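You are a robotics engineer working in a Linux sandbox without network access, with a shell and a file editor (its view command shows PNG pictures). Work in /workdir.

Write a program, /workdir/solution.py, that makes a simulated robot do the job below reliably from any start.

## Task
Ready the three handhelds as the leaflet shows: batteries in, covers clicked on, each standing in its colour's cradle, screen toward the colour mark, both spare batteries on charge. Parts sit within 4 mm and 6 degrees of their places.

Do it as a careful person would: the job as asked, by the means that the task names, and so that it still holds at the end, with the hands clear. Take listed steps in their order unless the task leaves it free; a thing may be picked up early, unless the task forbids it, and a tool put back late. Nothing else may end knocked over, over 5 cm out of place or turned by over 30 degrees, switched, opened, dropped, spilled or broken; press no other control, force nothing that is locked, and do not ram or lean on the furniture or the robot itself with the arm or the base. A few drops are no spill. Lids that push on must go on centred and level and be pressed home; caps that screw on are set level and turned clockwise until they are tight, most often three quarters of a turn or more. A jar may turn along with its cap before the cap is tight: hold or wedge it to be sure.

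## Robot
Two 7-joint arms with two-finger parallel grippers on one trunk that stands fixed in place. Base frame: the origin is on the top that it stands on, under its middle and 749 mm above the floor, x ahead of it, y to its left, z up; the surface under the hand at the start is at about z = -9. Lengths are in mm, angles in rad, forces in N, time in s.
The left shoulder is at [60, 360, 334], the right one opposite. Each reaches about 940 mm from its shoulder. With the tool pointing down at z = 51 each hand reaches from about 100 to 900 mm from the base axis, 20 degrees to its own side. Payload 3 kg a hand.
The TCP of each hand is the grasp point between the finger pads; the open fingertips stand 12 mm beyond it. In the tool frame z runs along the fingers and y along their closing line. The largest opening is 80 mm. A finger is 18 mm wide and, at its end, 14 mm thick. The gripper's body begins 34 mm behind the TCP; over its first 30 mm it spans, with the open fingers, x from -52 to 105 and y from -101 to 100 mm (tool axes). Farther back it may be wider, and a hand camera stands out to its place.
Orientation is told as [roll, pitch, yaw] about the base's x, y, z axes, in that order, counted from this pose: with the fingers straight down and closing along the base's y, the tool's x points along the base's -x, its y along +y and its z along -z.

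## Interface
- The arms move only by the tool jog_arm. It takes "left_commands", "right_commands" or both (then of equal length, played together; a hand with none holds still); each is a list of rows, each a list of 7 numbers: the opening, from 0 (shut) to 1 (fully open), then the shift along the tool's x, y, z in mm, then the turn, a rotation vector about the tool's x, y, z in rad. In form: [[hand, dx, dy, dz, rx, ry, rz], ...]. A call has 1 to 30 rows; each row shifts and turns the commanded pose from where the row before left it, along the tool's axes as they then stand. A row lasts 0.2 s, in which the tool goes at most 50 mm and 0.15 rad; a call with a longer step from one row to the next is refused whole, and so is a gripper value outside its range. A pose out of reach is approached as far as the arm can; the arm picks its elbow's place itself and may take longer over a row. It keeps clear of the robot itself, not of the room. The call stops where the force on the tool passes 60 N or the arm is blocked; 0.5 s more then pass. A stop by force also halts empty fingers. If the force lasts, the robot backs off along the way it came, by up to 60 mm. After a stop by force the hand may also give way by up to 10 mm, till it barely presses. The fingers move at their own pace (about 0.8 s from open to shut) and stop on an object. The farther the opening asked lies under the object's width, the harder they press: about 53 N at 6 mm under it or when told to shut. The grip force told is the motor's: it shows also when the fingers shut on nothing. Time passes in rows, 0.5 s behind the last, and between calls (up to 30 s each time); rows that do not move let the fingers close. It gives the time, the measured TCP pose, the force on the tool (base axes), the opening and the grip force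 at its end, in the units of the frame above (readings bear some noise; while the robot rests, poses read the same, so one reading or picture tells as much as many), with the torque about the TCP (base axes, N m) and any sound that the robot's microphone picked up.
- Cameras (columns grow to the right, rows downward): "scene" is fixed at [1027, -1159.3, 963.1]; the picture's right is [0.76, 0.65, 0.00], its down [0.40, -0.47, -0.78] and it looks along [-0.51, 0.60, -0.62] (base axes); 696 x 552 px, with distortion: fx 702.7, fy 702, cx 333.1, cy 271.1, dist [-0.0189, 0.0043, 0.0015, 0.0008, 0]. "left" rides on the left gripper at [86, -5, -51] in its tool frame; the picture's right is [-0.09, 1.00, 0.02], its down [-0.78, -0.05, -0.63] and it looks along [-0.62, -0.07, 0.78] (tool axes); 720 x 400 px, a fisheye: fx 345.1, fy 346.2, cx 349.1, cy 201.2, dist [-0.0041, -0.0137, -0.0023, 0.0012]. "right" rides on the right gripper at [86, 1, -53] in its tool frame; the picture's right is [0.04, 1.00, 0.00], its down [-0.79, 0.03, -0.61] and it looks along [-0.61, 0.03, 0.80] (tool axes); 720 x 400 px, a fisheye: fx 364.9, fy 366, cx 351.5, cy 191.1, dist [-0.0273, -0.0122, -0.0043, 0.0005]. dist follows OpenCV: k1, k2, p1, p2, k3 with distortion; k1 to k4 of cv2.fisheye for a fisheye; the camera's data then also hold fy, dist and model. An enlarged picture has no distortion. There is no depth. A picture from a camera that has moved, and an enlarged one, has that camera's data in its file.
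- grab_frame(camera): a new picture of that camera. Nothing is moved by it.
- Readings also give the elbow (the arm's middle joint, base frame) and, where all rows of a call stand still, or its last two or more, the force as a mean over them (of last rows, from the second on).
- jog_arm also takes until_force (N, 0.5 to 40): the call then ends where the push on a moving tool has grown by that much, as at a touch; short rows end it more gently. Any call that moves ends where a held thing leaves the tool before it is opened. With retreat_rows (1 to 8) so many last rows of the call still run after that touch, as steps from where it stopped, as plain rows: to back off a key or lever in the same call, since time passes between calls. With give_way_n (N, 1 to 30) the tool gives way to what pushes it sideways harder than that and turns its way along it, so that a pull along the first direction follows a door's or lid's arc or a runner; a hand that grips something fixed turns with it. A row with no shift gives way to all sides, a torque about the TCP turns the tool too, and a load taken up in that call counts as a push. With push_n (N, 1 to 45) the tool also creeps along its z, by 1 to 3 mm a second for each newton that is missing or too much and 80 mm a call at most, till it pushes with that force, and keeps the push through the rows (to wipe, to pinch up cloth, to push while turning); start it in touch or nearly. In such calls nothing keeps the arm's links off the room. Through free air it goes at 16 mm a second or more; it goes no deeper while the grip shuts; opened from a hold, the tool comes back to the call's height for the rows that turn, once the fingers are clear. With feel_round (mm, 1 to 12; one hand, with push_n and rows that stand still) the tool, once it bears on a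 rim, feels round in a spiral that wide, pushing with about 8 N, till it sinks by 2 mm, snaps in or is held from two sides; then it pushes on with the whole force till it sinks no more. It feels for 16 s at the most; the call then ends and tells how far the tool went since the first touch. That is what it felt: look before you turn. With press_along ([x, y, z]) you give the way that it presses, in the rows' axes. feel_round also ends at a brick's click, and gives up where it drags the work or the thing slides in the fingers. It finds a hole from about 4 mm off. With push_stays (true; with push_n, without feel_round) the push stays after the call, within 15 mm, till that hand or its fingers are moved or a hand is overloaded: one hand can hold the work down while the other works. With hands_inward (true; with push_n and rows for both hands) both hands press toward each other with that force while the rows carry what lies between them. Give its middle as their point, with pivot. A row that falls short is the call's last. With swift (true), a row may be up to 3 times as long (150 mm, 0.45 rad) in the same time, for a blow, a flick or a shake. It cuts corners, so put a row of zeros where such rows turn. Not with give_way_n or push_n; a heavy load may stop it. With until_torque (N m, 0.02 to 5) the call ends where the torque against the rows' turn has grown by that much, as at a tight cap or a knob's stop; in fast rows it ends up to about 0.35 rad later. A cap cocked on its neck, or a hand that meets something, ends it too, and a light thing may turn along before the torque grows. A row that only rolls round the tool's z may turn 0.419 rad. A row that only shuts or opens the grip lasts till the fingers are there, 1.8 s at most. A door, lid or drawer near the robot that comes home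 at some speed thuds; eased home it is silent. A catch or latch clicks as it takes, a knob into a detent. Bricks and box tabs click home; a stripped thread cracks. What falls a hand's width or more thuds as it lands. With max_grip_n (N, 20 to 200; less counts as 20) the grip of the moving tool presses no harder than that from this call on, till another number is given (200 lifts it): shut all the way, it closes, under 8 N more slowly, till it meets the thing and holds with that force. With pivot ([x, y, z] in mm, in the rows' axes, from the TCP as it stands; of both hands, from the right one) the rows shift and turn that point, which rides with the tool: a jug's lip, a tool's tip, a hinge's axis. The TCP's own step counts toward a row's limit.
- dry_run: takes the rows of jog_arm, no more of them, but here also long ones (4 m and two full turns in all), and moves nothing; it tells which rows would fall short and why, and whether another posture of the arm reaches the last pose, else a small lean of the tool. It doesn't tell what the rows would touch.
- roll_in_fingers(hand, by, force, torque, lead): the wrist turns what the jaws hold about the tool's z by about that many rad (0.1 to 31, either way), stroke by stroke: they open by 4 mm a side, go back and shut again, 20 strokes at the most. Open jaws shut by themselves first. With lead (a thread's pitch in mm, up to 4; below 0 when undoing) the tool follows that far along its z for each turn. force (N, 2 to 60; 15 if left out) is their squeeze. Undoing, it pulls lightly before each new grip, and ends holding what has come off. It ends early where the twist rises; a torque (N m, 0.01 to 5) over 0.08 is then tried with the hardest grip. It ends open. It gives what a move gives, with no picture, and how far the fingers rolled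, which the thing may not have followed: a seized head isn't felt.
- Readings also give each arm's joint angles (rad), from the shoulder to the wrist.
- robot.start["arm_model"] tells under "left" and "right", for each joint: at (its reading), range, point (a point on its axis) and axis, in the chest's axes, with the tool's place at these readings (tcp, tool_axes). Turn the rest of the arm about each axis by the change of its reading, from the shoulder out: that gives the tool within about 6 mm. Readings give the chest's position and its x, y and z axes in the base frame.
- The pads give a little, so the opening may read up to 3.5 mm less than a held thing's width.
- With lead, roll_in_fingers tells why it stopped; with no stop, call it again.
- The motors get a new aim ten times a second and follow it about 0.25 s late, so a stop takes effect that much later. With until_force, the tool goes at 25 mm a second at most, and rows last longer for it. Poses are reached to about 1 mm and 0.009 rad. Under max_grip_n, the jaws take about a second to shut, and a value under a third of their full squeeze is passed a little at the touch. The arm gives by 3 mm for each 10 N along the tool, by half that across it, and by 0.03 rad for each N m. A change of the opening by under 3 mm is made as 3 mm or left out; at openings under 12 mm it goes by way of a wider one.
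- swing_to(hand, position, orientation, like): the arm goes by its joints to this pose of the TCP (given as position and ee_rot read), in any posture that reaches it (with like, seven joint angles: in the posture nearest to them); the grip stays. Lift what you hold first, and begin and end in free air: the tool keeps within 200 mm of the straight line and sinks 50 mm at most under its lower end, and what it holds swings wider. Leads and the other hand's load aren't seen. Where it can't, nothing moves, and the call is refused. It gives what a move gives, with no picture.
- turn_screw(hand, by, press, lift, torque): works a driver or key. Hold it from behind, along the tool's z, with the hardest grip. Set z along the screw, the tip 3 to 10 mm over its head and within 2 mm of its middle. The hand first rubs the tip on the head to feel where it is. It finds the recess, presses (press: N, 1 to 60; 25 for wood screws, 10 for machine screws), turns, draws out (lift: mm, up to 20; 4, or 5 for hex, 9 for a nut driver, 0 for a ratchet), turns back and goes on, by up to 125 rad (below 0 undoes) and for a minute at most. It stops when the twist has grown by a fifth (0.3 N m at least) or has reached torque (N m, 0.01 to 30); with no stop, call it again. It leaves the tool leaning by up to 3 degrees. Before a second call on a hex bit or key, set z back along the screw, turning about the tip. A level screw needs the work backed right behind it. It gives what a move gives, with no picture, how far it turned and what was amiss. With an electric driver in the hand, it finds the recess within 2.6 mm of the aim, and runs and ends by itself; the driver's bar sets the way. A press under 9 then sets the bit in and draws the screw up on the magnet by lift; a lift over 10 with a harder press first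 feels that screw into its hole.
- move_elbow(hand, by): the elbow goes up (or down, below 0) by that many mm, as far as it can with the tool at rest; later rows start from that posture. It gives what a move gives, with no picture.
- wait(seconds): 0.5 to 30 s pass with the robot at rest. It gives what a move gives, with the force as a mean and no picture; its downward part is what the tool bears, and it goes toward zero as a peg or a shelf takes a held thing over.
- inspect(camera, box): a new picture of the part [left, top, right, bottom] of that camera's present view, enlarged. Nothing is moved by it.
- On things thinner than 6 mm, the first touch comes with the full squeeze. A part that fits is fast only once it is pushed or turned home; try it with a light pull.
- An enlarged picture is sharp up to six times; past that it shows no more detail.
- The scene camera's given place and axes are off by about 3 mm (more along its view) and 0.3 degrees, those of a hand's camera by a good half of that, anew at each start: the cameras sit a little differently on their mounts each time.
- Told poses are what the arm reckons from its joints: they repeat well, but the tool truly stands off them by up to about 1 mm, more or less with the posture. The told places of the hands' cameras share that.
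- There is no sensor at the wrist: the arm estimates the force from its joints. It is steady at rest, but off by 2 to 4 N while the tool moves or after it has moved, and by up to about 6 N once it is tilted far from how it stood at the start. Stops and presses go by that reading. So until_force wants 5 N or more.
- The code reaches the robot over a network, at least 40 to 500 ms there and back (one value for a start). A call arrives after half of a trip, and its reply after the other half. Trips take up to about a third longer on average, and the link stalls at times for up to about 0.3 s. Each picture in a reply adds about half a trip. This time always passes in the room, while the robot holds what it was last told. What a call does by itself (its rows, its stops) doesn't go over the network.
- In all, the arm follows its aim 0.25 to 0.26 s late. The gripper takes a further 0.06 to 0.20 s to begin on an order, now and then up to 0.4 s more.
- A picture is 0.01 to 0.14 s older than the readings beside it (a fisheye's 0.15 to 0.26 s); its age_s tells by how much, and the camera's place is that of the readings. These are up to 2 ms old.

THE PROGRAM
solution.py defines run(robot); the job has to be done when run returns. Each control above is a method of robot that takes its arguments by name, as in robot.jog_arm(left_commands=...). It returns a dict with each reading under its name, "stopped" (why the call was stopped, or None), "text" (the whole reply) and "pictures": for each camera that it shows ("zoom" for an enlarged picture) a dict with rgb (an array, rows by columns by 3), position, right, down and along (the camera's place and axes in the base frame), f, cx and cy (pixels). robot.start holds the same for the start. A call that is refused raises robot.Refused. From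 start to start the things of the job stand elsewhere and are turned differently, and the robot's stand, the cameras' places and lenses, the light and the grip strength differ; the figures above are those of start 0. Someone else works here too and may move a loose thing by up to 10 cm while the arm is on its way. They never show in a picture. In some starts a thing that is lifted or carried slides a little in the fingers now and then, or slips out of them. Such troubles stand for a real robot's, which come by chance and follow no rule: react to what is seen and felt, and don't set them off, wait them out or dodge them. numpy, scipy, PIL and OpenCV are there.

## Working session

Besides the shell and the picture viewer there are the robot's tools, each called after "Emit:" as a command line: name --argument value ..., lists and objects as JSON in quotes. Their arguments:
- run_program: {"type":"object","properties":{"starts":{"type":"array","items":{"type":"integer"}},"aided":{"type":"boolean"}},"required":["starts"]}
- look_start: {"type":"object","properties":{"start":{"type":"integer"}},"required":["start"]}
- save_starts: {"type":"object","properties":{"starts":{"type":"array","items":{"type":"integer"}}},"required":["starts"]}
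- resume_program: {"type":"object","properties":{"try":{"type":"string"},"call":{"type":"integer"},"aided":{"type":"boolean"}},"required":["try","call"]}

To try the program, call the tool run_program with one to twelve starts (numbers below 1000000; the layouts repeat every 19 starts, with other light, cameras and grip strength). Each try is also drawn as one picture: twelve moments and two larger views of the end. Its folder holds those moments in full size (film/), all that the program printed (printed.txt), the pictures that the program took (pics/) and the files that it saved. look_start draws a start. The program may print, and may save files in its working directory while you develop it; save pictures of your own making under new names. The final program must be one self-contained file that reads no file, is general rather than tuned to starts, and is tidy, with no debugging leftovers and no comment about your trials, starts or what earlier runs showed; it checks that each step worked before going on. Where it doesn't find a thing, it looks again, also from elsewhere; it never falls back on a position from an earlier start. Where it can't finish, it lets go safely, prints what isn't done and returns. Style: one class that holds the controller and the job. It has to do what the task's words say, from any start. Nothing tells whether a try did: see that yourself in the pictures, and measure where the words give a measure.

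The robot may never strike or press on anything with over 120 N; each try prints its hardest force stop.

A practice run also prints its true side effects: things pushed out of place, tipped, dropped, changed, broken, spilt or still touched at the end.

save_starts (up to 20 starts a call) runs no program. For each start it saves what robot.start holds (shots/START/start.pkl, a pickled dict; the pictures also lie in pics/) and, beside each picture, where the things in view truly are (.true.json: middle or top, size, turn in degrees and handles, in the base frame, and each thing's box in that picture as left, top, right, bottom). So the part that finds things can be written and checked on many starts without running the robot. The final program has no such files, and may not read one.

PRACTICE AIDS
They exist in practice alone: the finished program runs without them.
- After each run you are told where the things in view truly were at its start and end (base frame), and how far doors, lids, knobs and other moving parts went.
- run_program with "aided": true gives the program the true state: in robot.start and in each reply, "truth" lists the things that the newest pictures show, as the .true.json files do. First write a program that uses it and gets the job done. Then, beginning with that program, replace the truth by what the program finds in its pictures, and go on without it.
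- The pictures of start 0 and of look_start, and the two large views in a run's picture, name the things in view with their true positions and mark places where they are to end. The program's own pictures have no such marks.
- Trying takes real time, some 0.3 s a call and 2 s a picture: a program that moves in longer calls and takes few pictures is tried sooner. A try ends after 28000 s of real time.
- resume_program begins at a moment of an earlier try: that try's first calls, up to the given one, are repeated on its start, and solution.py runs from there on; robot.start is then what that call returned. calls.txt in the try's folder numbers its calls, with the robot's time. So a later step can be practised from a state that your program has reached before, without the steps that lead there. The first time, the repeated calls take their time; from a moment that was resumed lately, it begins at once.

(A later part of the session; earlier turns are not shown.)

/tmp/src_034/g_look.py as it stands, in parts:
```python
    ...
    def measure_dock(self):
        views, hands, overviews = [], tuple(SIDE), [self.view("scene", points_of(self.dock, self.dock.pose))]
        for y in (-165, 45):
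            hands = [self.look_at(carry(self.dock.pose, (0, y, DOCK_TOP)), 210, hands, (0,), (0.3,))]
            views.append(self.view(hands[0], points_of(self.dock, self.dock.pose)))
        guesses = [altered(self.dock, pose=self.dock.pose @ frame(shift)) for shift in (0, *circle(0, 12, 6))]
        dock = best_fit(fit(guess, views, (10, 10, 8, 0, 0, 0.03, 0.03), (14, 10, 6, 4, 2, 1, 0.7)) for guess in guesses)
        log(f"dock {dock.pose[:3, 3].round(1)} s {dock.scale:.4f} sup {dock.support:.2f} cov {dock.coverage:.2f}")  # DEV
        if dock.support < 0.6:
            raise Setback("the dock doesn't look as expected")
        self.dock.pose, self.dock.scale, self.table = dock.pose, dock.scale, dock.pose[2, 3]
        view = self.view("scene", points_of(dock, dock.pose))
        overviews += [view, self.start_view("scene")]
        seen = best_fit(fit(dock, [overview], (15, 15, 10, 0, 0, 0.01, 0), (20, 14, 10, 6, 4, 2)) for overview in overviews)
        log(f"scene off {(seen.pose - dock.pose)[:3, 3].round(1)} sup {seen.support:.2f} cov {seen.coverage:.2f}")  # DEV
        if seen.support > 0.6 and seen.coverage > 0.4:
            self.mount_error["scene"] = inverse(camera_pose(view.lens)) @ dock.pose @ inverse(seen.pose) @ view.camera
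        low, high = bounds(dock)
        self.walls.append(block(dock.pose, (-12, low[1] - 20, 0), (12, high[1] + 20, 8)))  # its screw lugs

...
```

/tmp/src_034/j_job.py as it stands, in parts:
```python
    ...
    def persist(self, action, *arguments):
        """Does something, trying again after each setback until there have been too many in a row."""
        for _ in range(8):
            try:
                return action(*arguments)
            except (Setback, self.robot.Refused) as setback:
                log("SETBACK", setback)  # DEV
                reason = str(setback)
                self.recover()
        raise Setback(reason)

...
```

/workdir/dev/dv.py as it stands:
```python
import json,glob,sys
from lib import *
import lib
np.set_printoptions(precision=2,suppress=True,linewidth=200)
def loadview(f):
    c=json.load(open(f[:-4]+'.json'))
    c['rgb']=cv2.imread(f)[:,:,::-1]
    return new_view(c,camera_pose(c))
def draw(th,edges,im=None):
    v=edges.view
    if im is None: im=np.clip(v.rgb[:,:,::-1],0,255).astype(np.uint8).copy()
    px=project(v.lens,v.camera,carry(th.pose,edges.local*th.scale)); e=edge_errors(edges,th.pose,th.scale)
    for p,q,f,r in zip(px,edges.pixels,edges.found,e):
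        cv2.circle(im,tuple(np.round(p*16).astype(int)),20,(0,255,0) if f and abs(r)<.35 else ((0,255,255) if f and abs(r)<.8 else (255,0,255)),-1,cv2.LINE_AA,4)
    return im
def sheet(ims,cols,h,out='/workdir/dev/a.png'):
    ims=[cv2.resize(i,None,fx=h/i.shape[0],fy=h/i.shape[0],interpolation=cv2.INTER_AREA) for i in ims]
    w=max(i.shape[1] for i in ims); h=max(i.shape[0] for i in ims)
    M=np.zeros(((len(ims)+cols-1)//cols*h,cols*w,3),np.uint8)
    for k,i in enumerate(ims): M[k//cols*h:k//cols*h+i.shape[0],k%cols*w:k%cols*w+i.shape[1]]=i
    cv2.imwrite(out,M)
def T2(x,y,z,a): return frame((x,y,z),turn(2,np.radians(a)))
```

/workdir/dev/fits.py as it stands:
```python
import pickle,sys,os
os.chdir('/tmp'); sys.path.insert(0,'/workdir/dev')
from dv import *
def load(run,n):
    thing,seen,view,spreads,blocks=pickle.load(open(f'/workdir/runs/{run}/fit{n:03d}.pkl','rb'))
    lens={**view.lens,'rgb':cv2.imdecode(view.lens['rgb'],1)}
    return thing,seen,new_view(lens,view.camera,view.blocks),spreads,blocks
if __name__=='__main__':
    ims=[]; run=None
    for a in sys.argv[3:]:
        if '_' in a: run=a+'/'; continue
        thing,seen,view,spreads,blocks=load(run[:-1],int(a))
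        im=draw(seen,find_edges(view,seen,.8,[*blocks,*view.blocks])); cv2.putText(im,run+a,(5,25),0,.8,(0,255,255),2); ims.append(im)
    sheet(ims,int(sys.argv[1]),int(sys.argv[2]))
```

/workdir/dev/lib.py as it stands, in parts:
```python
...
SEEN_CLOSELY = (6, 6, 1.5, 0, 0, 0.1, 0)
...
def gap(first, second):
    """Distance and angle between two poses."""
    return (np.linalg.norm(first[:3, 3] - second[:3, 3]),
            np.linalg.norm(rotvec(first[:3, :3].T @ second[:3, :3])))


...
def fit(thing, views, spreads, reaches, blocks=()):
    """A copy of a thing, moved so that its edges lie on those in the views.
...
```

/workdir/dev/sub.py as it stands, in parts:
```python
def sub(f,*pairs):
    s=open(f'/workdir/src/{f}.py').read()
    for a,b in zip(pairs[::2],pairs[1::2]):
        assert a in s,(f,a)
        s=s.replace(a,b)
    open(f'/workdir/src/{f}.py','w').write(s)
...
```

```bash
cd /workdir && cat src/h_plan.py; n=$(grep -n "can't go in" runs/034_start97/log.txt | head -1 | cut -d: -f1); sed -n "$((n-14)),$((n+10))p" runs/034_start97/log.txt | cut -c1-200
```

```text
    # ------------------------------------------------------------ planning

    def reach_cost(self, hand, poses, balls, blocks, margin, lenient=False):
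        """How awkward it is to take the tool through a chain of poses; infinite if it can't be done.

        A plan that is already under way is judged leniently, so that a small correction doesn't upset it.
        """
        if any(np.dot(gap(pose, bad), (1, 150)) < 45 for pose in poses for bad in self.shunned[hand]):
            return np.inf
        centres = np.array([carry(pose, balls[:, :3]) for pose in poses])
        centres = np.vstack([centres, *np.linspace(centres[:-1], centres[1:], 8)])
        room = clearance(centres, balls[:, 3], blocks[1:]).min()
        if min(room, clearance(centres, balls[:, 3], blocks[:1]).min()) < margin - lenient:
            return np.inf
        _, costs = self.postures(hand, poses, balls, blocks, 3 if lenient else 8)
        return costs.min(initial=np.inf) + 1.5 * np.exp(-room / 4)

    def opening_for(self, part, hand, grasp):
        """The opening that keeps the fingers farthest from a part and from its neighbours."""
        width, blocks = width_of(part, grasp), self.obstacles_at(part, part.host)[1:]

        def room(opening):
            balls = self.tool_balls(hand, opening)[:2 * len(FINGER_BALLS)]
            return min((opening - width) / 2, clearance(carry(part.pose @ grasp, balls[:, :3]), balls[:, 3], blocks))

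        return max((min(width + extra, FULL_OPENING) for extra in (16, 11, 7, 4)), key=room)

    def pick_cost(self, part, hand, grasp, lenient=False):
        pose, balls = part.pose @ grasp, self.tool_balls(hand, self.opening_for(part, hand, grasp))
        blocks = self.obstacles_at(part, part.host) + blocks_of(part)
        return self.reach_cost(hand, [raised(pose, HOVER), pose], balls, blocks, 1, lenient)

    def put_cost(self, part, hand, grasp, host, seat, lenient=False):
        """The cost of putting a part in a seat of a host; with no host, at a pose on the table."""
        pose = (host.pose @ seat if host else seat) @ grasp
        balls = self.tool_balls(hand, width_of(part, grasp) + 6)
        return self.reach_cost(hand, [raised(pose, HOVER), raised(pose, 3 * (host is self.dock))], balls,
                               self.obstacles_at(part, host), 0.3, lenient)

    def ways_into(self, order, load=None):
        """The ways to fill an order with the load or else with any part, as cost, hand, grasp and seat."""
        ways = []
        for hand, grasp in [(load.hand, inverse(load.in_hand))] if load else itertools.product(SIDE, order.grasps):
            costs = [self.put_cost(load or order.parts[0], hand, grasp, order.host, seat) for seat in order.seats]
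            if np.isfinite(min(costs)):
                ways.append((min(costs), hand, grasp, order.seats[np.argmin(costs)]))
        return ways

    def candidates(self, order):
        """The parts that may fill an order: all of their kind, unless one sits half in the seat already."""
        seat = order.host.pose @ order.seats[0]
        return [part for part in self.loose_parts() if part.host and gap(part.pose, seat)[0] < 25] or order.parts

    def choose(self, orders):
        """The easiest way to fill one of the orders, as order, seat, part, hand and grasp; or None."""
        load, picks, best, least = self.held(*SIDE), {}, None, np.inf
        for order in orders:
            parts = [part for part in ([load] if load else self.loose_parts()) if among(part, self.candidates(order))]
            for (cost, hand, grasp, seat), part in itertools.product(self.ways_into(order, load) if parts else [], parts):
                key = id(part), hand, grasp.tobytes()
                if key not in picks:
                    picks[key] = 0 if load else self.pick_cost(part, hand, grasp)
                cost += picks[key] + np.dot(gap(part.pose, order.host.pose @ seat), (0.001, 0.1))
                if cost < least:
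                    best, least = (order, seat, part, hand, grasp), cost
        log(f"choose cost {least:.2f}", best and (best[0].name, best[3], middle_of(best[2]).round()))  # DEV
        return best

    def make_room(self, orders, needed=()):
        """Lays down a part that can't go in as it is held, moves one that lies badly, or else one that is in the way."""
        load, needed, blocked = self.held(*SIDE), list(needed), []
        for order in orders:
            reachable = self.ways_into(order)
            needed += self.candidates(order) if reachable else [order.host]
            blocked += [] if reachable else [(order.host.pose @ order.seats[0])[:3, 3]]
        needed = [part for part in self.loose_parts() if among(part, needed)]
        blocked += [middle_of(part) for part in needed]
        later = [step for step in self.steps if not any(among(order, orders) for order in step)]
        if self.relocate([load] if load else needed, [orders, *later]):
            return
        if not load and any(self.tip_over(part) or self.shove_out(part) for part in needed if not part.host):
            return
        nearness = [(min((distance for distance in np.linalg.norm(middle_of(part) - blocked, axis=1) if distance > 1),
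                         default=np.inf), part) for part in self.loose_parts() if blocked]
        neighbours = [part for distance, part in sorted(nearness, key=lambda pair: pair[0]) if distance < 180]
        if not any(self.relocate([part], avoided=blocked) for part in ([load] if load else neighbours)):
            self.self_gap, self.shunned = max(self.self_gap - 4, SELF_GAP - 8), {hand: [] for hand in SIDE}
            for part in needed:
                part.found = part.host is not None
            raise Setback("no hand gets at the parts")

    def touches(self, part, contacts, opening):
        """The few easiest of the ways to set the fingers at a part, as hand, contact and opening."""
        blocks, ways = self.obstacles(), [(hand, contact, opening) for hand, contact in itertools.product(SIDE, contacts)]
        costs = [self.reach_cost(hand, [part.pose @ contact], self.tool_balls(hand, opening), blocks, 1.5)
                 for hand, contact, _ in ways]
        return [ways[index] for index in np.argsort(costs)[:6] if np.isfinite(costs[index])]

    def shove_best(self, part, plans):
        """Carries out the easiest of the plans, each a bonus, a touch and a shift. Returns whether one can be done."""
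        blocks = self.obstacles(part)
        costs = [self.reach_cost(hand, shove_path(part, contact, shift), self.tool_balls(hand, opening), blocks, 1.5) - bonus
                 for bonus, (hand, contact, opening), shift in plans]
        if not np.isfinite(min(costs, default=np.inf)):
            return False
        _, touch, shift = plans[np.argmin(costs)]
        self.shove(part, *touch, shift)
        return True

    def tip_over(self, part):
        """Pushes a part that stands on a side so that it lies right side up. Returns whether it could."""
        way, height = unit(part.pose[:3, 2] * (-1, -1, 0)), np.ptp(points_of(part, part.pose)[:, 2])
        if abs(part.pose[2, 1]) < 0.8 or self.room_around(part, frame(0.7 * height * way) @ part.pose) < 0:
            return False
        touches = self.touches(part, pushes_along(part, way, height - 10), 0)
        return self.shove_best(part, [(0, touch, 0.8 * height * way) for touch in touches])

    def shove_out(self, part):
        """Drags or pushes a part that no hand can lift toward more room. Returns whether it could."""
        fixtures, middle = self.obstacles(*self.loose_parts())[1:], carry(self.dock.pose, (-150, -60, 0))

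        def room(shift):
            return self.room_around(part, frame(shift) @ part.pose)

        def ease(shift):
            place = middle_of(part) + shift
            return (min(clearance(place[None], 0, fixtures), 170) - 0.2 * np.linalg.norm(place - middle)
                    + 2 * min(room(shift), 45))

        plans, drags, tightest = [], self.touches(part, pinches(part), FULL_OPENING), min(room(0) - 2, -8)
        for way in circle(0, 1, 12):
            penalty, way = 0.5 + 4 * np.abs(way[:2]).min(), level_frame(part)[:3, :3] @ way
            shifts = [shift for shift in np.outer((50, 90, 130), way) if ease(shift) > ease(0) + 15
                      and all(room(share * shift) > tightest + share * (8 - tightest) for share in np.linspace(0.2, 1, 6))]
            pushes = self.touches(part, pushes_along(part, way, 3), 0) if shifts else []
            for shift in shifts:
                bonus = (ease(shift) - ease(0)) / 40
                plans += [(bonus, touch, shift) for touch in drags] + [(bonus - penalty, touch, shift) for touch in pushes]
        return self.shove_best(part, plans)

    def prospect(self, part, orders):
        """A function that tells how hard it is to go on with one of the orders from wherever a part lies."""
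        takes = {(hand, grasp.tobytes()): (cost, hand, grasp) for order in orders if among(part, order.parts)
                 for cost, hand, grasp, _ in self.ways_into(order)}.values()
        fills = [order for order in orders if order.host is part]

        def cost():
            costs = [cost + self.pick_cost(part, hand, grasp) for cost, hand, grasp in takes]
            costs += [way[0] for order in fills for way in self.ways_into(order)]
            return min(costs, default=np.inf if fills else 0)

        return cost

    def free_spots(self, part, avoided=()):
        """Poses on the bare table before the dock, away from the avoided points, the roomy and near ones first."""
        spots, blocks = [], self.obstacles(part)[1:] + [(frame(point), np.full(3, 110)) for point in avoided]
        for x, y, yaw in itertools.product(range(-330, 30, 45), range(-480, 420, 45), np.arange(12) * np.pi / 6):
            pose = frame((*carry(self.dock.pose, (x, y, 0))[:2], self.table), turn(2, yaw))
            room = clearance(points_of(part, pose, 20), 0, blocks)
            if room > 15:
                distance, angle = gap(part.pose, pose)
                spots.append((distance / 400 + angle / 6 + 40 / room + self.random.random() / 2, pose))
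        return [pose for _, pose in sorted(spots, key=lambda pair: pair[0])]

    def moves_of(self, part, steps, avoided):
        """Ways to lay a part on a free spot that suits the first of the steps, as cost, part, hand, grasp and pose."""
        if part.hand:
            holds = [(0.0, part.hand, landing_grasp(part, frame()))]
        else:
            grasps = lying_frame(part) @ carrying_grasps(part)
            holds = [(self.pick_cost(part, hand, grasp) + 1.2 * rank / len(grasps), hand, grasp)
                     for rank, grasp in enumerate(grasps) for hand in SIDE]
            holds = sorted((hold for hold in holds if np.isfinite(hold[0])), key=lambda hold: hold[0])[:4]
        now, *later = (self.prospect(part, [order for order in orders if order.host.found]) for orders in steps)
        before, moves = dict(vars(part)), []
        for pose in [place @ lying_frame(part) for place in self.free_spots(part, avoided)[:500]] if holds else []:
            part.pose, part.hand, part.host = pose, None, None
            onward = now()
            if np.isfinite(onward):
                costs = [cost + self.put_cost(part, hand, grasp, None, pose) for cost, hand, grasp in holds]
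                if np.isfinite(min(costs)):
                    onward += sum(min(cost(), 5) for cost in later) / 2 + gap(before["pose"], pose)[0] / 1000
                    moves.append((min(costs) + onward, part, *holds[np.argmin(costs)][1:], pose))
            if len(moves) >= 20:
                break
        vars(part).update(before)
        return moves

    def relocate(self, parts, steps=([],), avoided=()):
        """Lays the one of the parts that is easiest to move on a free spot. Returns whether it could."""
        moves = [move for part in parts for move in self.moves_of(part, steps, avoided)]
        if moves:
            _, part, hand, grasp, pose = min(moves, key=lambda move: move[0])
            log(f"relocate {part.name} {hand} {part.pose[:2, 3].round()} -> {pose[:2, 3].round()} cost {_:.2f}")  # DEV
            if not part.hand:
                self.pick(part, hand, grasp)
            self.lay_down(part, pose)
        return bool(moves)
    in [-0.29 -0.41  0.37] [ 0.  -0.1 -2.5]
    press [-0.3 -0.4 -0. ] [ 0.  -0.1 -2.5] True
  see blue handheld d [-0.25 -0.56 -0.05] r [0. 0. 0.] sup 1.00 cov 1.00 [23]
  home [ 0.24 -0.47  0.62] tilt 6 sup 0.98 cov 1.00 [24]
choose cost 5.27 ("the yellow handheld's cover", 'right', array([ 459., -496.,    4.]))
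pick cover right t=270.2
  see cover d [-0.66  0.49  0.22] r [  0.   0. -10.] sup 1.00 cov 1.00 [25]
    lower [-0.82  0.52 -0.85] [ 0.  2. -0.]
    grip 50.2 of 50.5 [-0.09 -0.01  0.21] [-0.2  1.5 -0.5]
insert cover t=287.0
   refused right [[0.72, 0.17, -0.89, 2.8, -1.12, -0.04, -0.5], [0.77, 0.16, -0.82, 2.71, -2.79, -0.34, -1.86]]
   refused right [[0.72, 0.17, -0.89, 2.8, -1.12, -0.04, -0.5], [0.74, 0.17, -0.85, 2.75, -1.95, -0.19, -1.18]]
  see cover d [-0.23 -0.08  0.24] r [-0.  5.  1.] sup 0.96 cov 0.60 [26]
  see yellow handheld d [-0.04 -0.07 -0.28] r [ 0.  0. -0.] sup 0.99 cov 0.63 [27]
SETBACK the cover can't go in as it is held
choose cost 4.36 ("the yellow handheld's cover", 'right', array([ 295., -347.,   88.]))
insert cover t=296.8
  see cover d [ 0.23 -0.06 -0.2 ] r [-0. -0.  0.] sup 0.97 cov 0.59 [28]
  see yellow handheld d [-1.37  0.45  0.2 ] r [0. 0. 0.] sup 0.99 cov 0.65 [29]
SETBACK the cover can't go in as it is held
choose cost 4.39 ("the yellow handheld's cover", 'right', array([ 295., -345.,   88.]))
insert cover t=299.8
  see cover d [0.01 0.   0.01] r [-0. -0.  0.] sup 0.97 cov 0.59 [30]
  see yellow handheld d [-1.4   0.36  0.01] r [0. 0. 0.] sup 0.99 cov 0.65 [31]
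SETBACK the cover can't go in as it is held
```

```bash
cd /workdir && sed -n 46,290p src/f_arm.py
```

```text
    def force(self, hand):
        return np.array(self.reading[hand + "_force"])

    def held(self, *hands):
        return next((part for part in self.parts if part.hand in hands), None)

    def loose_parts(self):
        return [part for part in self.parts if part.found and not part.done and not part.hand]

    def fallen_parts(self):
        """The loose parts that lie aslant, on top of something, or on a narrow face."""
        return [part for part in self.loose_parts() if not part.host and not (part.resting and abs(part.pose[2, 2]) > 0.9)]

    def glide(self, hand, *targets, step=25.0, rest=0, **options):
        """Moves the commanded pose along straight lines. Returns why it was stopped, or None."""
        rows, poses = [], [self.aim[hand]]
        for target in targets:
            begin = poses[-1]
            distance, angle = gap(begin, target)
            count = int(max(1, np.ceil(distance / step), np.ceil(angle / 0.12)))
            twist = rotvec(begin[:3, :3].T @ target[:3, :3])
            for share in np.arange(1, count + 1) / count:
                poses.append(frame(begin[:3, 3] + share * (target[:3, 3] - begin[:3, 3]),
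                                   begin[:3, :3] @ spin(share * twist)))
        poses += [poses[-1]] * rest
        for before, after in zip(poses, poses[1:]):
            change = inverse(before) @ after
            rows.append([self.opening[hand] / FULL_OPENING, *change[:3, 3].tolist(), *rotvec(change[:3, :3]).tolist()])
        for first in range(0, len(rows), 30):
            reply = self.call("jog_arm", **{hand + "_commands": rows[first:first + 30]}, **options)
            path = poses[first:first + 31]
            self.aim[hand] = path[-1]
            if reply["stopped"]:
                reset = "now the measured one" in reply["text"]
                self.aim[hand] = self.tool(hand) if reset else self.point_reached(hand, path)
                return reply["stopped"]
            if "out of reach" in reply["text"] and np.dot(gap(path[-1], self.tool(hand)), (1, 100)) > 4:
                self.aim[hand] = self.tool(hand)
                self.shunned[hand].append(poses[-1])
                raise Setback(f"the {hand} arm falls short")
        return None

    def point_reached(self, hand, poses):
        """The commanded pose after a stop: the point of the path that is nearest to the tool."""
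        here, nearest = self.tool(hand)[:3, 3], []
        for before, after in zip(poses, poses[1:]):
            way = after[:3, 3] - before[:3, 3]
            share = np.clip((here - before[:3, 3]) @ way / (way @ way + 1e-9), 0, 1)
            nearest.append(frame(before[:3, 3] + share * way, (after if share > 0.5 else before)[:3, :3]))
        return min(nearest, key=lambda pose: np.linalg.norm(pose[:3, 3] - here))

    def grip(self, hand, opening, **options):
        self.opening[hand] = float(np.clip(opening, 0, FULL_OPENING))
        self.glide(hand, self.aim[hand], **options)
        return self.reading[hand + "_opening"]

    def swing(self, hand, goal):
        """Takes the arm to a posture on a way that is clear of the room and of the robot."""
        way = self.find_way(hand, goal)
        try:
            if not way:
                raise Setback(f"the {hand} arm finds no clear way")
            for leg in zip(way, way[1:]):
                self.swing_leg(hand, *leg)
        except Setback:
            if not way or not self.reading["stopped"]:
                self.shunned[hand].append(tool_pose(hand, goal))
            raise

    def swing_leg(self, hand, begin, end):
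        """Goes straight in the joints, in halves if the tool would stray or the robot refuses, and by jogging at last."""
        rotations, places = link_frames(hand, np.linspace(begin, end, 13))[-1]
        straying = np.linalg.norm(places - np.linspace(places[0], places[-1], 13), axis=1).max()
        reply = None
        if straying < 150 and places[:, 2].min() > min(places[0, 2], places[-1, 2]) - 35:
            orientation = Rotation.from_matrix(rotations[-1] @ DOWN @ turn(1, 1e-5)).as_euler("xyz")  # no gimbal lock
            with suppress(self.robot.Refused):
                reply = self.call("swing_to", hand=hand, position=places[-1].tolist(), orientation=orientation.tolist(),
                                  like=end.tolist())
            reply or log("   refused", hand, np.round([begin, end], 2).tolist())  # DEV
        if reply:
            stopped = reply["stopped"] or gap(tool_pose(hand, end), self.tool(hand))[0] > 8
            self.aim[hand] = self.tool(hand) if stopped else tool_pose(hand, end)
        elif np.abs(end - begin).max() > 0.4:
            self.swing_leg(hand, begin, (begin + end) / 2)
            self.swing_leg(hand, (begin + end) / 2, end)
            return
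        else:
            stopped = self.glide(hand, *map(frame, places[4::4], rotations[4::4]))
        if np.abs(self.joints(hand) - end).max() > 0.3: log("   posture off", np.round(end, 2), np.round(self.joints(hand), 2))  # DEV
        if stopped:
            raise Setback(f"the {hand} arm was stopped on its way")

    def park(self, hand):
        """Folds the arm up high over its own foot."""
        if np.abs(self.joints(hand) - self.parking[hand]).max() > 0.25:
            self.swing(hand, self.parking[hand])

    # ------------------------------------------------------------ keeping clear

    def obstacles(self, *ignored):
        """The room as blocks, with the parts that lie or stand in it."""
        blocks = [block(frame(), (-2e3, -2e3, -500), (2e3, 2e3, self.table)), *STAND, *self.walls, *self.leaflet]
        return blocks + self.hulls(*ignored)

    def obstacles_at(self, part, host):
        """The room for a hand that works on a part, with the part's host, if any, in full detail."""
        return self.obstacles(part, host) + (blocks_of(host) if host else [])

    def placed(self, *ignored):
        return [thing for thing in [self.dock, *self.parts] if thing.found and not thing.hand and not among(thing, ignored)]

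    def hulls(self, *ignored):
        """The things as one block each; in full detail while a part may lie on top of another."""
        pieces = blocks_of if self.fallen_parts() else lambda thing: [hull_of(thing)]
        return [piece for thing in self.placed(*ignored) for piece in pieces(thing)]

    def tool_balls(self, hand, opening, load=None):
        """Balls that cover the hand, in the tool's frame, with the part that it holds."""
        fingers = FINGER_BALLS + (0, opening / 2, 0, 0)
        balls = [fingers, fingers * (1, -1, 1, 1), PALM_BALLS * (1, SIDE[hand], 1, 1),
                 [(*carry(self.mount[hand], (0, 0, -12)), 21)]]
        if load is not None:
            balls.append(np.pad(points_of(load, load.in_hand), ((0, 0), (0, 1))))
        return np.vstack(balls)

    def body_balls(self, hand, joints, tool_balls):
        """Centres and radii of the balls of the arm and of the hand, for any number of postures."""
        sets = [balls * (1, SIDE[hand], 1, 1) for balls in LINK_BALLS] + [tool_balls]
        centres = [balls[:, :3] @ np.swapaxes(rotation, -1, -2) + origin[..., None, :]
                   for balls, (rotation, origin) in zip(sets, link_frames(hand, joints))]
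        return np.concatenate(centres[:-1], -2), np.vstack(sets[:-1])[:, 3], centres[-1], tool_balls[:, 3]

    def arm_gap(self, hand, joints, tool_balls, blocks, other_joints):
        """How far the links stay from the room, and the arm from where the robot would meet itself."""
        arm, radii, tool, tool_radii = self.body_balls(hand, joints, tool_balls)
        column, upper, moving, lower = ((arm[..., links, :], radii[links]) for links in (COLUMN, UPPER, MOVING, LOWER))
        tool = tool, np.minimum(tool_radii + 12, np.maximum(tool_radii, 28))  # as bulky as the robot takes it to be
        other = self.body_balls(OTHER[hand], other_joints, np.array([(0, 0, -50, 115.0)]))
        other = np.vstack(other[::2]), np.concatenate(other[1::2])
        tall = self.leaflet + [hull_of(part) for part in self.placed() if part.pose[2, 0] > 0.9]
        pairs = (moving, other), (tool, other), (upper, tool), (column, lower)
        return np.minimum.reduce([clearance(*moving, blocks), clearance(*moving, tall) - 20,
                                  *(ball_gap(*first, *second) - self.self_gap for first, second in pairs)])

    def travel_gap(self, hand, joints):
        """How far the whole arm with its load stays from everything, as the other arm now stands."""
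        blocks = self.obstacles()
        tool_balls = self.tool_balls(hand, self.reading[hand + "_opening"], self.held(hand))
        return np.minimum(self.arm_gap(hand, joints, tool_balls, blocks, self.joints(OTHER[hand])),
                          clearance(*self.body_balls(hand, joints, tool_balls)[2:], blocks))

    def find_way(self, hand, goal):
        """A chain of postures to the goal whose legs, straight in the joints, are clear; empty if none is found.

        Chains grow from both ends, at first upward and then at random, until two of them can be joined.
        """
        ends, limits = np.array([self.joints(hand), goal]), self.limits[hand]
        places, rooms = link_frames(hand, ends)[-1][1], self.travel_gap(hand, ends)

        def farthest(begin, end):
            path = np.linspace(begin, end, 3 + int(30 * np.linalg.norm((end - begin) * LEVERS)))
            away = np.linalg.norm(link_frames(hand, path)[-1][1][:, None] - places, axis=2)
            blocked = self.travel_gap(hand, path) < np.minimum((rooms - 3 + 0.1 * away).min(1), 25)
            return path[max(blocked.argmax() - 3, 0)] if blocked.any() else end

        def detour(posture, upward):
            above = solve_arm(hand, raised(tool_pose(hand, posture), 70), limits) if upward else []
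            if len(above):
                return above[np.linalg.norm(above - posture, axis=1).argmin()]
            relaxed = np.r_[posture[0], -0.3, 0, 2.2, 0, 1.24, posture[6]]
            change = self.random.random() * (relaxed - posture) + self.random.normal(0, 0.35, 7)
            return np.clip(posture + change * self.random.choice((0.3, 1)), *limits.T)

        trees = [[[end]] for end in ends]
        for attempt in range(1200):
            own, others = trees[::1 - 2 * (attempt % 2)]
            chain = own[-1 if attempt < 7 else self.random.integers(len(own))]
            tip = farthest(chain[-1], detour(chain[-1], attempt < 7)) if attempt else chain[-1]
            if np.abs(tip - chain[-1]).max() > 0.05:
                chain = chain + [tip]
                own.append(chain)
            other = min(others, key=lambda other: np.linalg.norm((other[-1] - chain[-1]) * LEVERS))
            tip = farthest(other[-1], chain[-1])
            if tip is chain[-1]:
                way = (chain + other[::-1])[::1 - 2 * (attempt % 2)]
                return self.shorten(hand, way, lambda begin, end: farthest(begin, end) is end)
            if attempt >= 7 and np.abs(tip - other[-1]).max() > 0.15:
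                others.append(other + [tip])
        return []

    def shorten(self, hand, way, is_clear):
        """Drops, moves and adds postures of a way wherever that keeps the tool lower and nearer to the straight line."""
        def length(way):
            path = np.vstack([np.linspace(*leg, 9) for leg in zip(way, way[1:])])
            steps = np.diff(link_frames(hand, path)[-1][1], axis=0) * (1, 1, 2), 60 * np.diff(path, axis=0)
            return sum(np.linalg.norm(step, axis=1).sum() for step in steps) + 25 * len(way)

        least = length(way)
        for _ in range(200 * min(len(way) - 1, 4)):
            first, last = sorted(self.random.choice(len(way), 2, replace=False))
            middle, via = (way[first] + way[last]) / 2, way[self.random.integers(first + 1, max(last, first + 2))]
            via = via + self.random.random() * (middle - via) + self.random.normal(0, 0.25 * self.random.random(), 7)
            stretch = [way[first], np.clip(via, *self.limits[hand].T), way[last]][::1 + (self.random.random() < 0.1)]
            other = way[:first] + stretch + way[last + 1:]
            if length(other) < least - 3 and all(map(is_clear, stretch, stretch[1:])):
                way, least = other, length(other)
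        return way

    def postures(self, hand, poses, tool_balls, blocks, least_room):
        """Postures at the first of a chain of tool poses from which the arm can follow it, and their costs."""
        limits, onward = self.limits[hand], None
        for pose in reversed(poses):
            joints = solve_arm(hand, pose, limits)
            margin = np.minimum(joints - limits[:, 0], limits[:, 1] - joints)
            room = self.arm_gap(hand, joints, tool_balls, blocks, self.parking[OTHER[hand]])
            (_, elbow), (_, wrist) = link_frames(hand, joints)[2:5:2]
            behind_mast = (elbow[:, 0] < 0) & (SIDE[hand] * wrist[:, 1] > 0)
            costs = (1.5 * np.exp(-0.5 - margin / 0.12).sum(1) + 2.5 * np.exp(-room / 25) + 4 * behind_mast
                     + np.clip(450 - elbow[:, 2], 0, None) / 200 + 0.2 * np.abs(joints[:, [2, 4]]).sum(1)
                     + 3 * np.clip((1.0, 0.3) - joints[:, [3, 5]], 0, 0.5).sum(1))
            costs[(room < least_room) | (joints[:, 3] < 0.65)] = np.inf
            if onward is not None:
                jump = np.abs(joints[:, None] - onward[0]).max(2)
                costs += np.where(jump < 0.7, onward[1] + jump, np.inf).min(1)
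            onward = joints[np.isfinite(costs)], costs[np.isfinite(costs)]
            if not len(onward[0]):
                break
        return onward[0], onward[1] / len(poses)

    def go(self, hand, poses, blocks):
        """Parks the other arm and swings to the first of the poses, in a posture that reaches the others too."""
        self.park(OTHER[hand])
        joints, costs = self.postures(hand, poses, self.tool_balls(hand, 0), blocks, 2)
        if not len(joints):
            self.shunned[hand].append(poses[-1])
            raise Setback(f"the {hand} arm can't reach")
        costs = costs + 0.5 * np.linalg.norm(joints - self.joints(hand), axis=1)
        self.swing(hand, joints[(costs + 0.1 * np.clip(20 - self.travel_gap(hand, joints), 0, None)).argmin()])
```

```bash
cd /workdir && n=$(grep -n "can't go in" runs/034_start97/log.txt | head -1 | cut -d: -f1); sed -n "$((n+10)),\$p" runs/034_start97/log.txt | cut -c1-130 | grep -v "see cover"; ls runs/034_start97/state*
```

```text
SETBACK the cover can't go in as it is held
choose cost 4.39 ("the yellow handheld's cover", 'right', array([ 295., -345.,   88.]))
insert cover t=302.7
  see yellow handheld d [-1.41  0.37  0.01] r [0. 0. 0.] sup 0.99 cov 0.65 [33]
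SETBACK the cover can't go in as it is held
choose cost 4.39 ("the yellow handheld's cover", 'right', array([ 295., -345.,   88.]))
insert cover t=305.6
  see yellow handheld d [-1.41  0.35  0.  ] r [0. 0. 0.] sup 0.99 cov 0.65 [35]
SETBACK the cover can't go in as it is held
choose cost 4.39 ("the yellow handheld's cover", 'right', array([ 295., -345.,   88.]))
insert cover t=308.5
  see yellow handheld d [-1.41  0.36 -0.01] r [0. 0. 1.] sup 0.99 cov 0.65 [37]
SETBACK the cover can't go in as it is held
choose cost 4.39 ("the yellow handheld's cover", 'right', array([ 295., -345.,   88.]))
insert cover t=311.4
  see yellow handheld d [-1.41  0.36  0.  ] r [0. 0. 0.] sup 0.99 cov 0.65 [39]
SETBACK the cover can't go in as it is held
choose cost 4.39 ("the yellow handheld's cover", 'right', array([ 295., -345.,   88.]))
insert cover t=314.4
  see yellow handheld d [-1.41  0.36  0.  ] r [0. 0. 0.] sup 0.99 cov 0.65 [41]
SETBACK the cover can't go in as it is held
relocate cover right [ 295. -345.] -> [ 369. -574.] cost 0.98
   refused right [[0.76, 0.16, -0.81, 2.71, -2.8, -0.34, -1.84], [0.56, 0.19, -0.96, 2.84, -0.45, 0.04, -0.36]]
   refused right [[0.66, 0.17, -0.88, 2.77, -1.63, -0.15, -1.1], [0.56, 0.19, -0.96, 2.84, -0.45, 0.04, -0.36]]
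runs/034_start97/state0053.pkl
runs/034_start97/state0085.pkl
runs/034_start97/state0131.pkl
runs/034_start97/state0161.pkl
runs/034_start97/state0202.pkl
runs/034_start97/state0239.pkl
runs/034_start97/state0270.pkl
runs/034_start97/state0296.pkl
runs/034_start97/state0299.pkl
runs/034_start97/state0302.pkl
runs/034_start97/state0305.pkl
runs/034_start97/state0308.pkl
runs/034_start97/state0311.pkl
runs/034_start97/state0314.pkl
```

```bash
cd /workdir && cat > /tmp/e.py <<'E'
exec(open('dev/sub.py').read())
sub('src/j_job.py','''        """Does something, trying again after each setback until there have been too many in a row."""
        for _ in range(8):
''','''        """Does something, trying again after each setback, but keeping away from where setbacks recur."""
        places = []
        for _ in range(8):
''','''                reason = str(setback)
''','''                for hand, aim in self.aim.items():
                    if sum(gap(aim, place)[0] < 10 for place in places) > 1:
                        self.shunned[hand].append(aim)
                reason, places = str(setback), [*places, *self.aim.values()]
''')
sub('src/g_look.py','''        if dock.support < 0.6:
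            raise''','''        if any(fit(dock, [view], SEEN_CLOSELY, (3, 1.5, 0.7)).support < 0.6 for view in views):
            raise''')
E
cat dev/sub.py; python3 /tmp/e.py; dev/build.sh; grep -c . runs/034_start105/log.txt; grep -E "SETBACK|relocate|shove|JAM|examine" runs/034_start105/log.txt | cut -c1-150; echo; for d in runs/034_*; do echo $d $(grep -c SETBACK $d/log.txt) $(grep -c JAM $d/log.txt) $(grep "^dock" $d/log.txt | sed -n 2p); done
```

```text
def sub(f,*pairs):
    s=open(f'/workdir/src/{f}.py').read()
    for a,b in zip(pairs[::2],pairs[1::2]):
        assert a in s,(f,a)
        s=s.replace(a,b)
    open(f'/workdir/src/{f}.py','w').write(s)
def cut(f,a,b,new):
    s=open(f'/workdir/src/{f}.py').read()
    i=s.index(a); k=s.index(b,i+1) if b else len(s)
    open(f'/workdir/src/{f}.py','w').write(s[:i]+new+s[k:])
348
relocate blue handheld left [ 215. -267.] -> [359. 122.] cost 4.15
JAM
JAM
JAM
JAM
JAM
JAM
relocate cover right [ 291. -372.] -> [ 388. -689.] cost 0.74
SETBACK the cover catches on the rim
JAM
JAM
JAM
JAM
JAM
JAM
relocate cover right [ 290. -372.] -> [ 343. -688.] cost 0.77
SETBACK the cover catches on the rim
JAM
JAM
JAM
JAM
JAM
SETBACK the yellow handheld doesn't lie as expected
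  examine yellow handheld [ 242. -368.   59.] up [ 1.   -0.01 -0.  ] resting False sup 0.48 cov 0.71 [89]
relocate yellow handheld left [ 292. -373.] -> [ 260. -191.] cost 4.11
relocate battery left [ 99. -44.] -> [173. -54.] cost 3.80
relocate battery right [ 206. -458.] -> [ 205. -685.] cost 5.45

runs/034_start101 1 0 dock [404.7 135.8 -1.5] s 0.9349 sup 0.86 cov 1.00
runs/034_start103 1 0 dock [408.9 -95.2 -8.4] s 0.9728 sup 0.85 cov 0.96
runs/034_start104 1 0 dock [407.8 60. -0.4] s 0.9554 sup 0.86 cov 1.00
runs/034_start105 3 17 dock [ 412.5 -209.3 -8.2] s 0.9512 sup 0.88 cov 1.00
runs/034_start106 8 0 dock [443.8 302.8 -1.7] s 1.0644 sup 0.49 cov 0.97
runs/034_start107 3 0 dock [425.7 138. -3.9] s 1.0018 sup 1.00 cov 1.00
runs/034_start108 1 0 dock [445.5 75. -1.6] s 1.0753 sup 0.98 cov 0.84
runs/034_start109 2 0 dock [385.8 352.9 -3.3] s 1.0616 sup 0.84 cov 0.96
runs/034_start111 3 0 dock [397. 113.1 -1.5] s 0.9589 sup 0.81 cov 0.93
runs/034_start97 10 0 dock [407.4 -94.9 -3.3] s 1.0101 sup 0.98 cov 0.96
runs/034_start98 1 0 dock [422.9 24.5 -3.5] s 1.0086 sup 0.69 cov 0.98
runs/034_start99 1 0 dock [400.9 228.4 -10.1] s 0.9285 sup 0.85 cov 1.00Traceback (most recent call last):
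  File "/tmp/e.py", line 2, in <module>
    sub('src/j_job.py','''        """Does something, trying again after each setback until there have been too many in a row."""
    ~~~^^^^^^^^^^^^^^^^^^^^^^^^^^^^^^^^^^^^^^^^^^^^^^^^^^^^^^^^^^^^^^^^^^^^^^^^^^^^^^^^^^^^^^^^^^^^^^^^^^^^^^^^^^^^^^^^^^^^^^^^^
            for _ in range(8):
            ^^^^^^^^^^^^^^^^^^
    ...<7 lines>...
                    reason, places = str(setback), [*places, *self.aim.values()]
                    ^^^^^^^^^^^^^^^^^^^^^^^^^^^^^^^^^^^^^^^^^^^^^^^^^^^^^^^^^^^^
    ''')
    ^^^^
  File "<string>", line 2, in sub
FileNotFoundError: [Errno 2] No such file or directory: '/workdir/src/src/j_job.py.py'
```

```bash
cd /workdir && sed -i "s#'src/j_job.py'#'j_job'#; s#'src/g_look.py'#'g_look'#" /tmp/e.py && python3 /tmp/e.py && dev/build.sh; n=$(grep -n "JAM" runs/034_start105/log.txt | head -1 | cut -d: -f1); sed -n "$((n-14)),$((n+40))p" runs/034_start105/log.txt | cut -c1-150; grep -n -B8 -A3 "yellow handheld's battery" runs/034_start105/log.txt | tail -3
```

```text
    press [-0.2 -0.7 -1.4] [-2.9 -1.9 15.4] True
  see red handheld d [0.14 1.15 0.24] r [ 0.  0. -6.] sup 1.00 cov 0.82 [29]
  home [-0.48 -1.1   0.65] tilt 2 sup 1.00 cov 1.00 [30]
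choose cost 7.32 ("the yellow handheld's cover", 'right', array([ 183., -567.,   -2.]))
pick cover right t=355.9
  see cover d [0.41 0.31 0.71] r [0. 0. 1.] sup 1.00 cov 1.00 [31]
    lower [-0.16  0.27 -0.3 ] [ 0.  0. -1.]
    grip 47.4 of 47.6 [-0.14 -0.22 -0.33] [ 0.3 -1.1  1.3]
insert cover t=374.4
  see cover d [ 0.    0.24 -0.58] r [-0. -2.  0.] sup 0.96 cov 0.34 [32]
  see yellow handheld d [ 1.95  0.39 -0.08] r [0. 0. 1.] sup 0.74 cov 0.43 [33]
    lower [-0.31 -0.15 -0.05] [-2. -2.  3.]
    in [-0.11 -0.22  7.25] [ 0.1 -2.2  0.9]
  see cover d [ 0.   -0.07  0.35] r [ 0.  7. -0.] sup 0.88 cov 0.16 [34]
JAM
  see cover d [ 0.09 -0.12 -0.11] r [  0. -11.   0.] sup 0.96 cov 0.33 [35]
  see yellow handheld d [-0.23  0.11  0.23] r [0. 0. 1.] sup 0.75 cov 0.45 [36]
    lower [ 0.42 -0.07 -0.45] [-1.  3.  2.]
    in [ 0.59 -0.37  7.36] [ 1.1 -3.  -1.3]
  see cover d [-0.   -0.07 -0.1 ] r [-0. 12. -0.] sup 0.86 cov 0.14 [37]
JAM
  see cover d [-0.24 -0.02 -0.02] r [ 0. -9.  0.] sup 0.98 cov 0.32 [38]
  see yellow handheld d [ 0.14 -0.09 -0.3 ] r [ 0.  0. -1.] sup 0.73 cov 0.45 [39]
    lower [ 0.36 -0.21  0.34] [-2.  0. -2.]
    in [0.08 0.01 7.45] [-1.  -1.2 -0.9]
  see cover d [ 2.22 -0.01  0.12] r [-0.  5. -1.] sup 0.92 cov 0.16 [40]
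JAM
  see cover d [-1.91  0.09 -0.41] r [ 0. -9.  0.] sup 0.96 cov 0.33 [41]
  see yellow handheld d [-0.29  0.   -0.14] r [0. 0. 0.] sup 0.75 cov 0.45 [42]
    lower [ 0.12 -0.08  0.29] [-1. -4. -2.]
    in [-0.05  0.01  7.1 ] [-0.7 -2.2  0.5]
  see cover d [ 0.01 -0.19  0.58] r [ 0. 12. -0.] sup 0.79 cov 0.15 [43]
JAM
  see cover d [ 0.16  0.31 -0.04] r [ 0. -5.  0.] sup 0.96 cov 0.32 [44]
  see yellow handheld d [0.22 0.03 0.26] r [ 0.  0. -1.] sup 0.72 cov 0.45 [45]
    lower [-0.32 -0.57 -0.02] [ 0.  2. -2.]
    in [-0.42 -0.37  7.49] [ 0.  -3.2  1.2]
  see cover d [ 0.16 -0.04  0.25] r [-0. -1. -1.] sup 0.91 cov 0.21 [46]
JAM
  see cover d [-0.79 -0.   -0.65] r [ 0. -6.  0.] sup 0.96 cov 0.33 [47]
  see yellow handheld d [ 0.01  0.09 -0.2 ] r [0. 0. 1.] sup 0.75 cov 0.45 [48]
    lower [-0.21  0.01 -0.12] [-0. -1.  3.]
    in [-0.51 -0.09  7.19] [ 0.5 -2.1  2. ]
  see cover d [ 0.   -0.02  0.35] r [-0. 13. -0.] sup 0.87 cov 0.20 [49]
JAM
relocate cover right [ 291. -372.] -> [ 388. -689.] cost 0.74
   refused right [[-0.98, 0.23, 1.11, 2.75, 2.54, -0.36, 0.86], [-1.23, 0.2, 0.62, 2.79, 0.76, 0.04, -1.14]]
   refused right [[-1.1, 0.21, 0.86, 2.77, 1.65, -0.16, -0.14], [-1.23, 0.2, 0.62, 2.79, 0.76, 0.04, -1.14]]
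  see cover d [0.06 0.06 0.11] r [0. 1. 0.] sup 0.98 cov 0.70 [50]
SETBACK the cover catches on the rim
choose cost 4.79 ("the yellow handheld's cover", 'right', array([ 388., -689.,   -2.]))
pick cover right t=461.0
  see cover d [-0.04 -0.26  0.83] r [0. 0. 2.] sup 0.96 cov 1.00 [51]
    lower [-0.46 -0.16  0.19] [-1. -2. -2.]
    grip 47.4 of 47.6 [ 0.49 -0.22 -0.32] [-1.9 -0.9  0.3]
38-pick battery right t=103.2
39-  see battery d [1.14 1.64 0.42] r [0. 0. 5.] sup 1.00 cov 1.00 [6]
40-    lower [-0.14 -0.13 -0.24] [ 2. -3.  1.]
```

```bash
cd /workdir && sed -n 41,50p runs/034_start105/log.txt | cut -c1-130; grep -n "see yellow" runs/034_start105/log.txt | tail -22 | cut -c1-110; python3 dev/fits.py 3 520 034_start105 8 10 32 33 48 54
```

```text
    grip 33.7 of 34.2 [ 0.26 -0.26 -0.12] [-0.5  0.   1.2]
insert battery t=125.8
   refused right [[-0.43, 0.23, -0.4, 2.65, -1.34, 0.03, -1.48], [0.61, 0.19, -0.8, 2.71, -2.7, -0.33, -0.45]]
  see battery d [-0.19  0.12  0.82] r [-0.  2. -0.] sup 0.86 cov 0.63 [7]
  see yellow handheld d [2.48 0.4  0.58] r [ 0.  0. -0.] sup 0.86 cov 0.53 [8]
    lower [ 0.11  0.31 -0.27] [-4. -1. -4.]
    in [0.11 0.31 6.34] [-1.3 -1.9  0. ]
    press [ 0.2  0.4 -7.8] [ 0.3 -1.5 39.1] False
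  see yellow handheld d [-0.22  1.53  0.06] r [  0.   0. -16.] sup 0.84 cov 1.00 [9]
  home [ 0.14 -1.33  0.83] tilt 7 sup 0.99 cov 1.00 [10]
133:  see yellow handheld d [0.22 0.03 0.26] r [ 0.  0. -1.] sup 0.72 cov 0.45 [45]
139:  see yellow handheld d [ 0.01  0.09 -0.2 ] r [0. 0. 1.] sup 0.75 cov 0.45 [48]
157:  see yellow handheld d [-0.08  0.02  0.09] r [0. 0. 0.] sup 0.73 cov 0.44 [53]
163:  see yellow handheld d [-0.16 -0.05  0.15] r [0. 0. 0.] sup 0.74 cov 0.45 [56]
169:  see yellow handheld d [ 0.19  0.29 -0.09] r [0. 0. 0.] sup 0.74 cov 0.45 [59]
175:  see yellow handheld d [ 0.01  0.02 -0.01] r [ 0.  0. -1.] sup 0.73 cov 0.46 [62]
181:  see yellow handheld d [ 0.56 -0.08 -0.04] r [0. 0. 1.] sup 0.72 cov 0.44 [65]
187:  see yellow handheld d [-0.28  0.11 -0.04] r [0. 0. 0.] sup 0.74 cov 0.45 [68]
203:  see yellow handheld d [-0.02 -0.33  0.03] r [ 0.  0. -1.] sup 0.73 cov 0.44 [73]
209:  see yellow handheld d [-0.22 -0.02  0.23] r [0. 0. 0.] sup 0.71 cov 0.45 [76]
215:  see yellow handheld d [ 0.41  0.48 -0.22] r [0. 0. 0.] sup 0.72 cov 0.45 [79]
221:  see yellow handheld d [-0.23 -0.34  0.18] r [ 0.  0. -1.] sup 0.73 cov 0.46 [82]
227:  see yellow handheld d [ 0.55  0.12 -0.07] r [0. 0. 1.] sup 0.73 cov 0.44 [85]
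233:  see yellow handheld d [-0.34  0.23  0.1 ] r [ 0.  0. -0.] sup 0.70 cov 0.45 [88]
245:  see yellow handheld d [2.19 0.23 0.57] r [0. 0. 1.] sup 0.82 cov 0.43 [91]
250:  see yellow handheld d [0.45 0.24 0.39] r [0. 0. 0.] sup 0.83 cov 1.00 [92]
285:  see yellow handheld d [-0.76  0.62 -1.07] r [0. 0. 4.] sup 0.94 cov 1.00 [104]
288:  see yellow handheld d [ 0.27 -0.23 -0.34] r [-0.  2.  1.] sup 1.00 cov 0.29 [105]
289:  see yellow handheld d [-0.61  0.11  0.07] r [ 0.  3. -0.] sup 1.00 cov 0.29 [106]
292:  see yellow handheld d [ 0.54 -0.76 -0.53] r [0. 0. 6.] sup 1.00 cov 1.00 [107]
296:  see yellow handheld d [-0.01 -0.43  0.34] r [-0.  1.  0.] sup 1.00 cov 0.73 [108]
299:  see yellow handheld d [ 0.13  0.33 -0.16] r [ 0.  1. -0.] sup 1.00 cov 0.73 [109]
```

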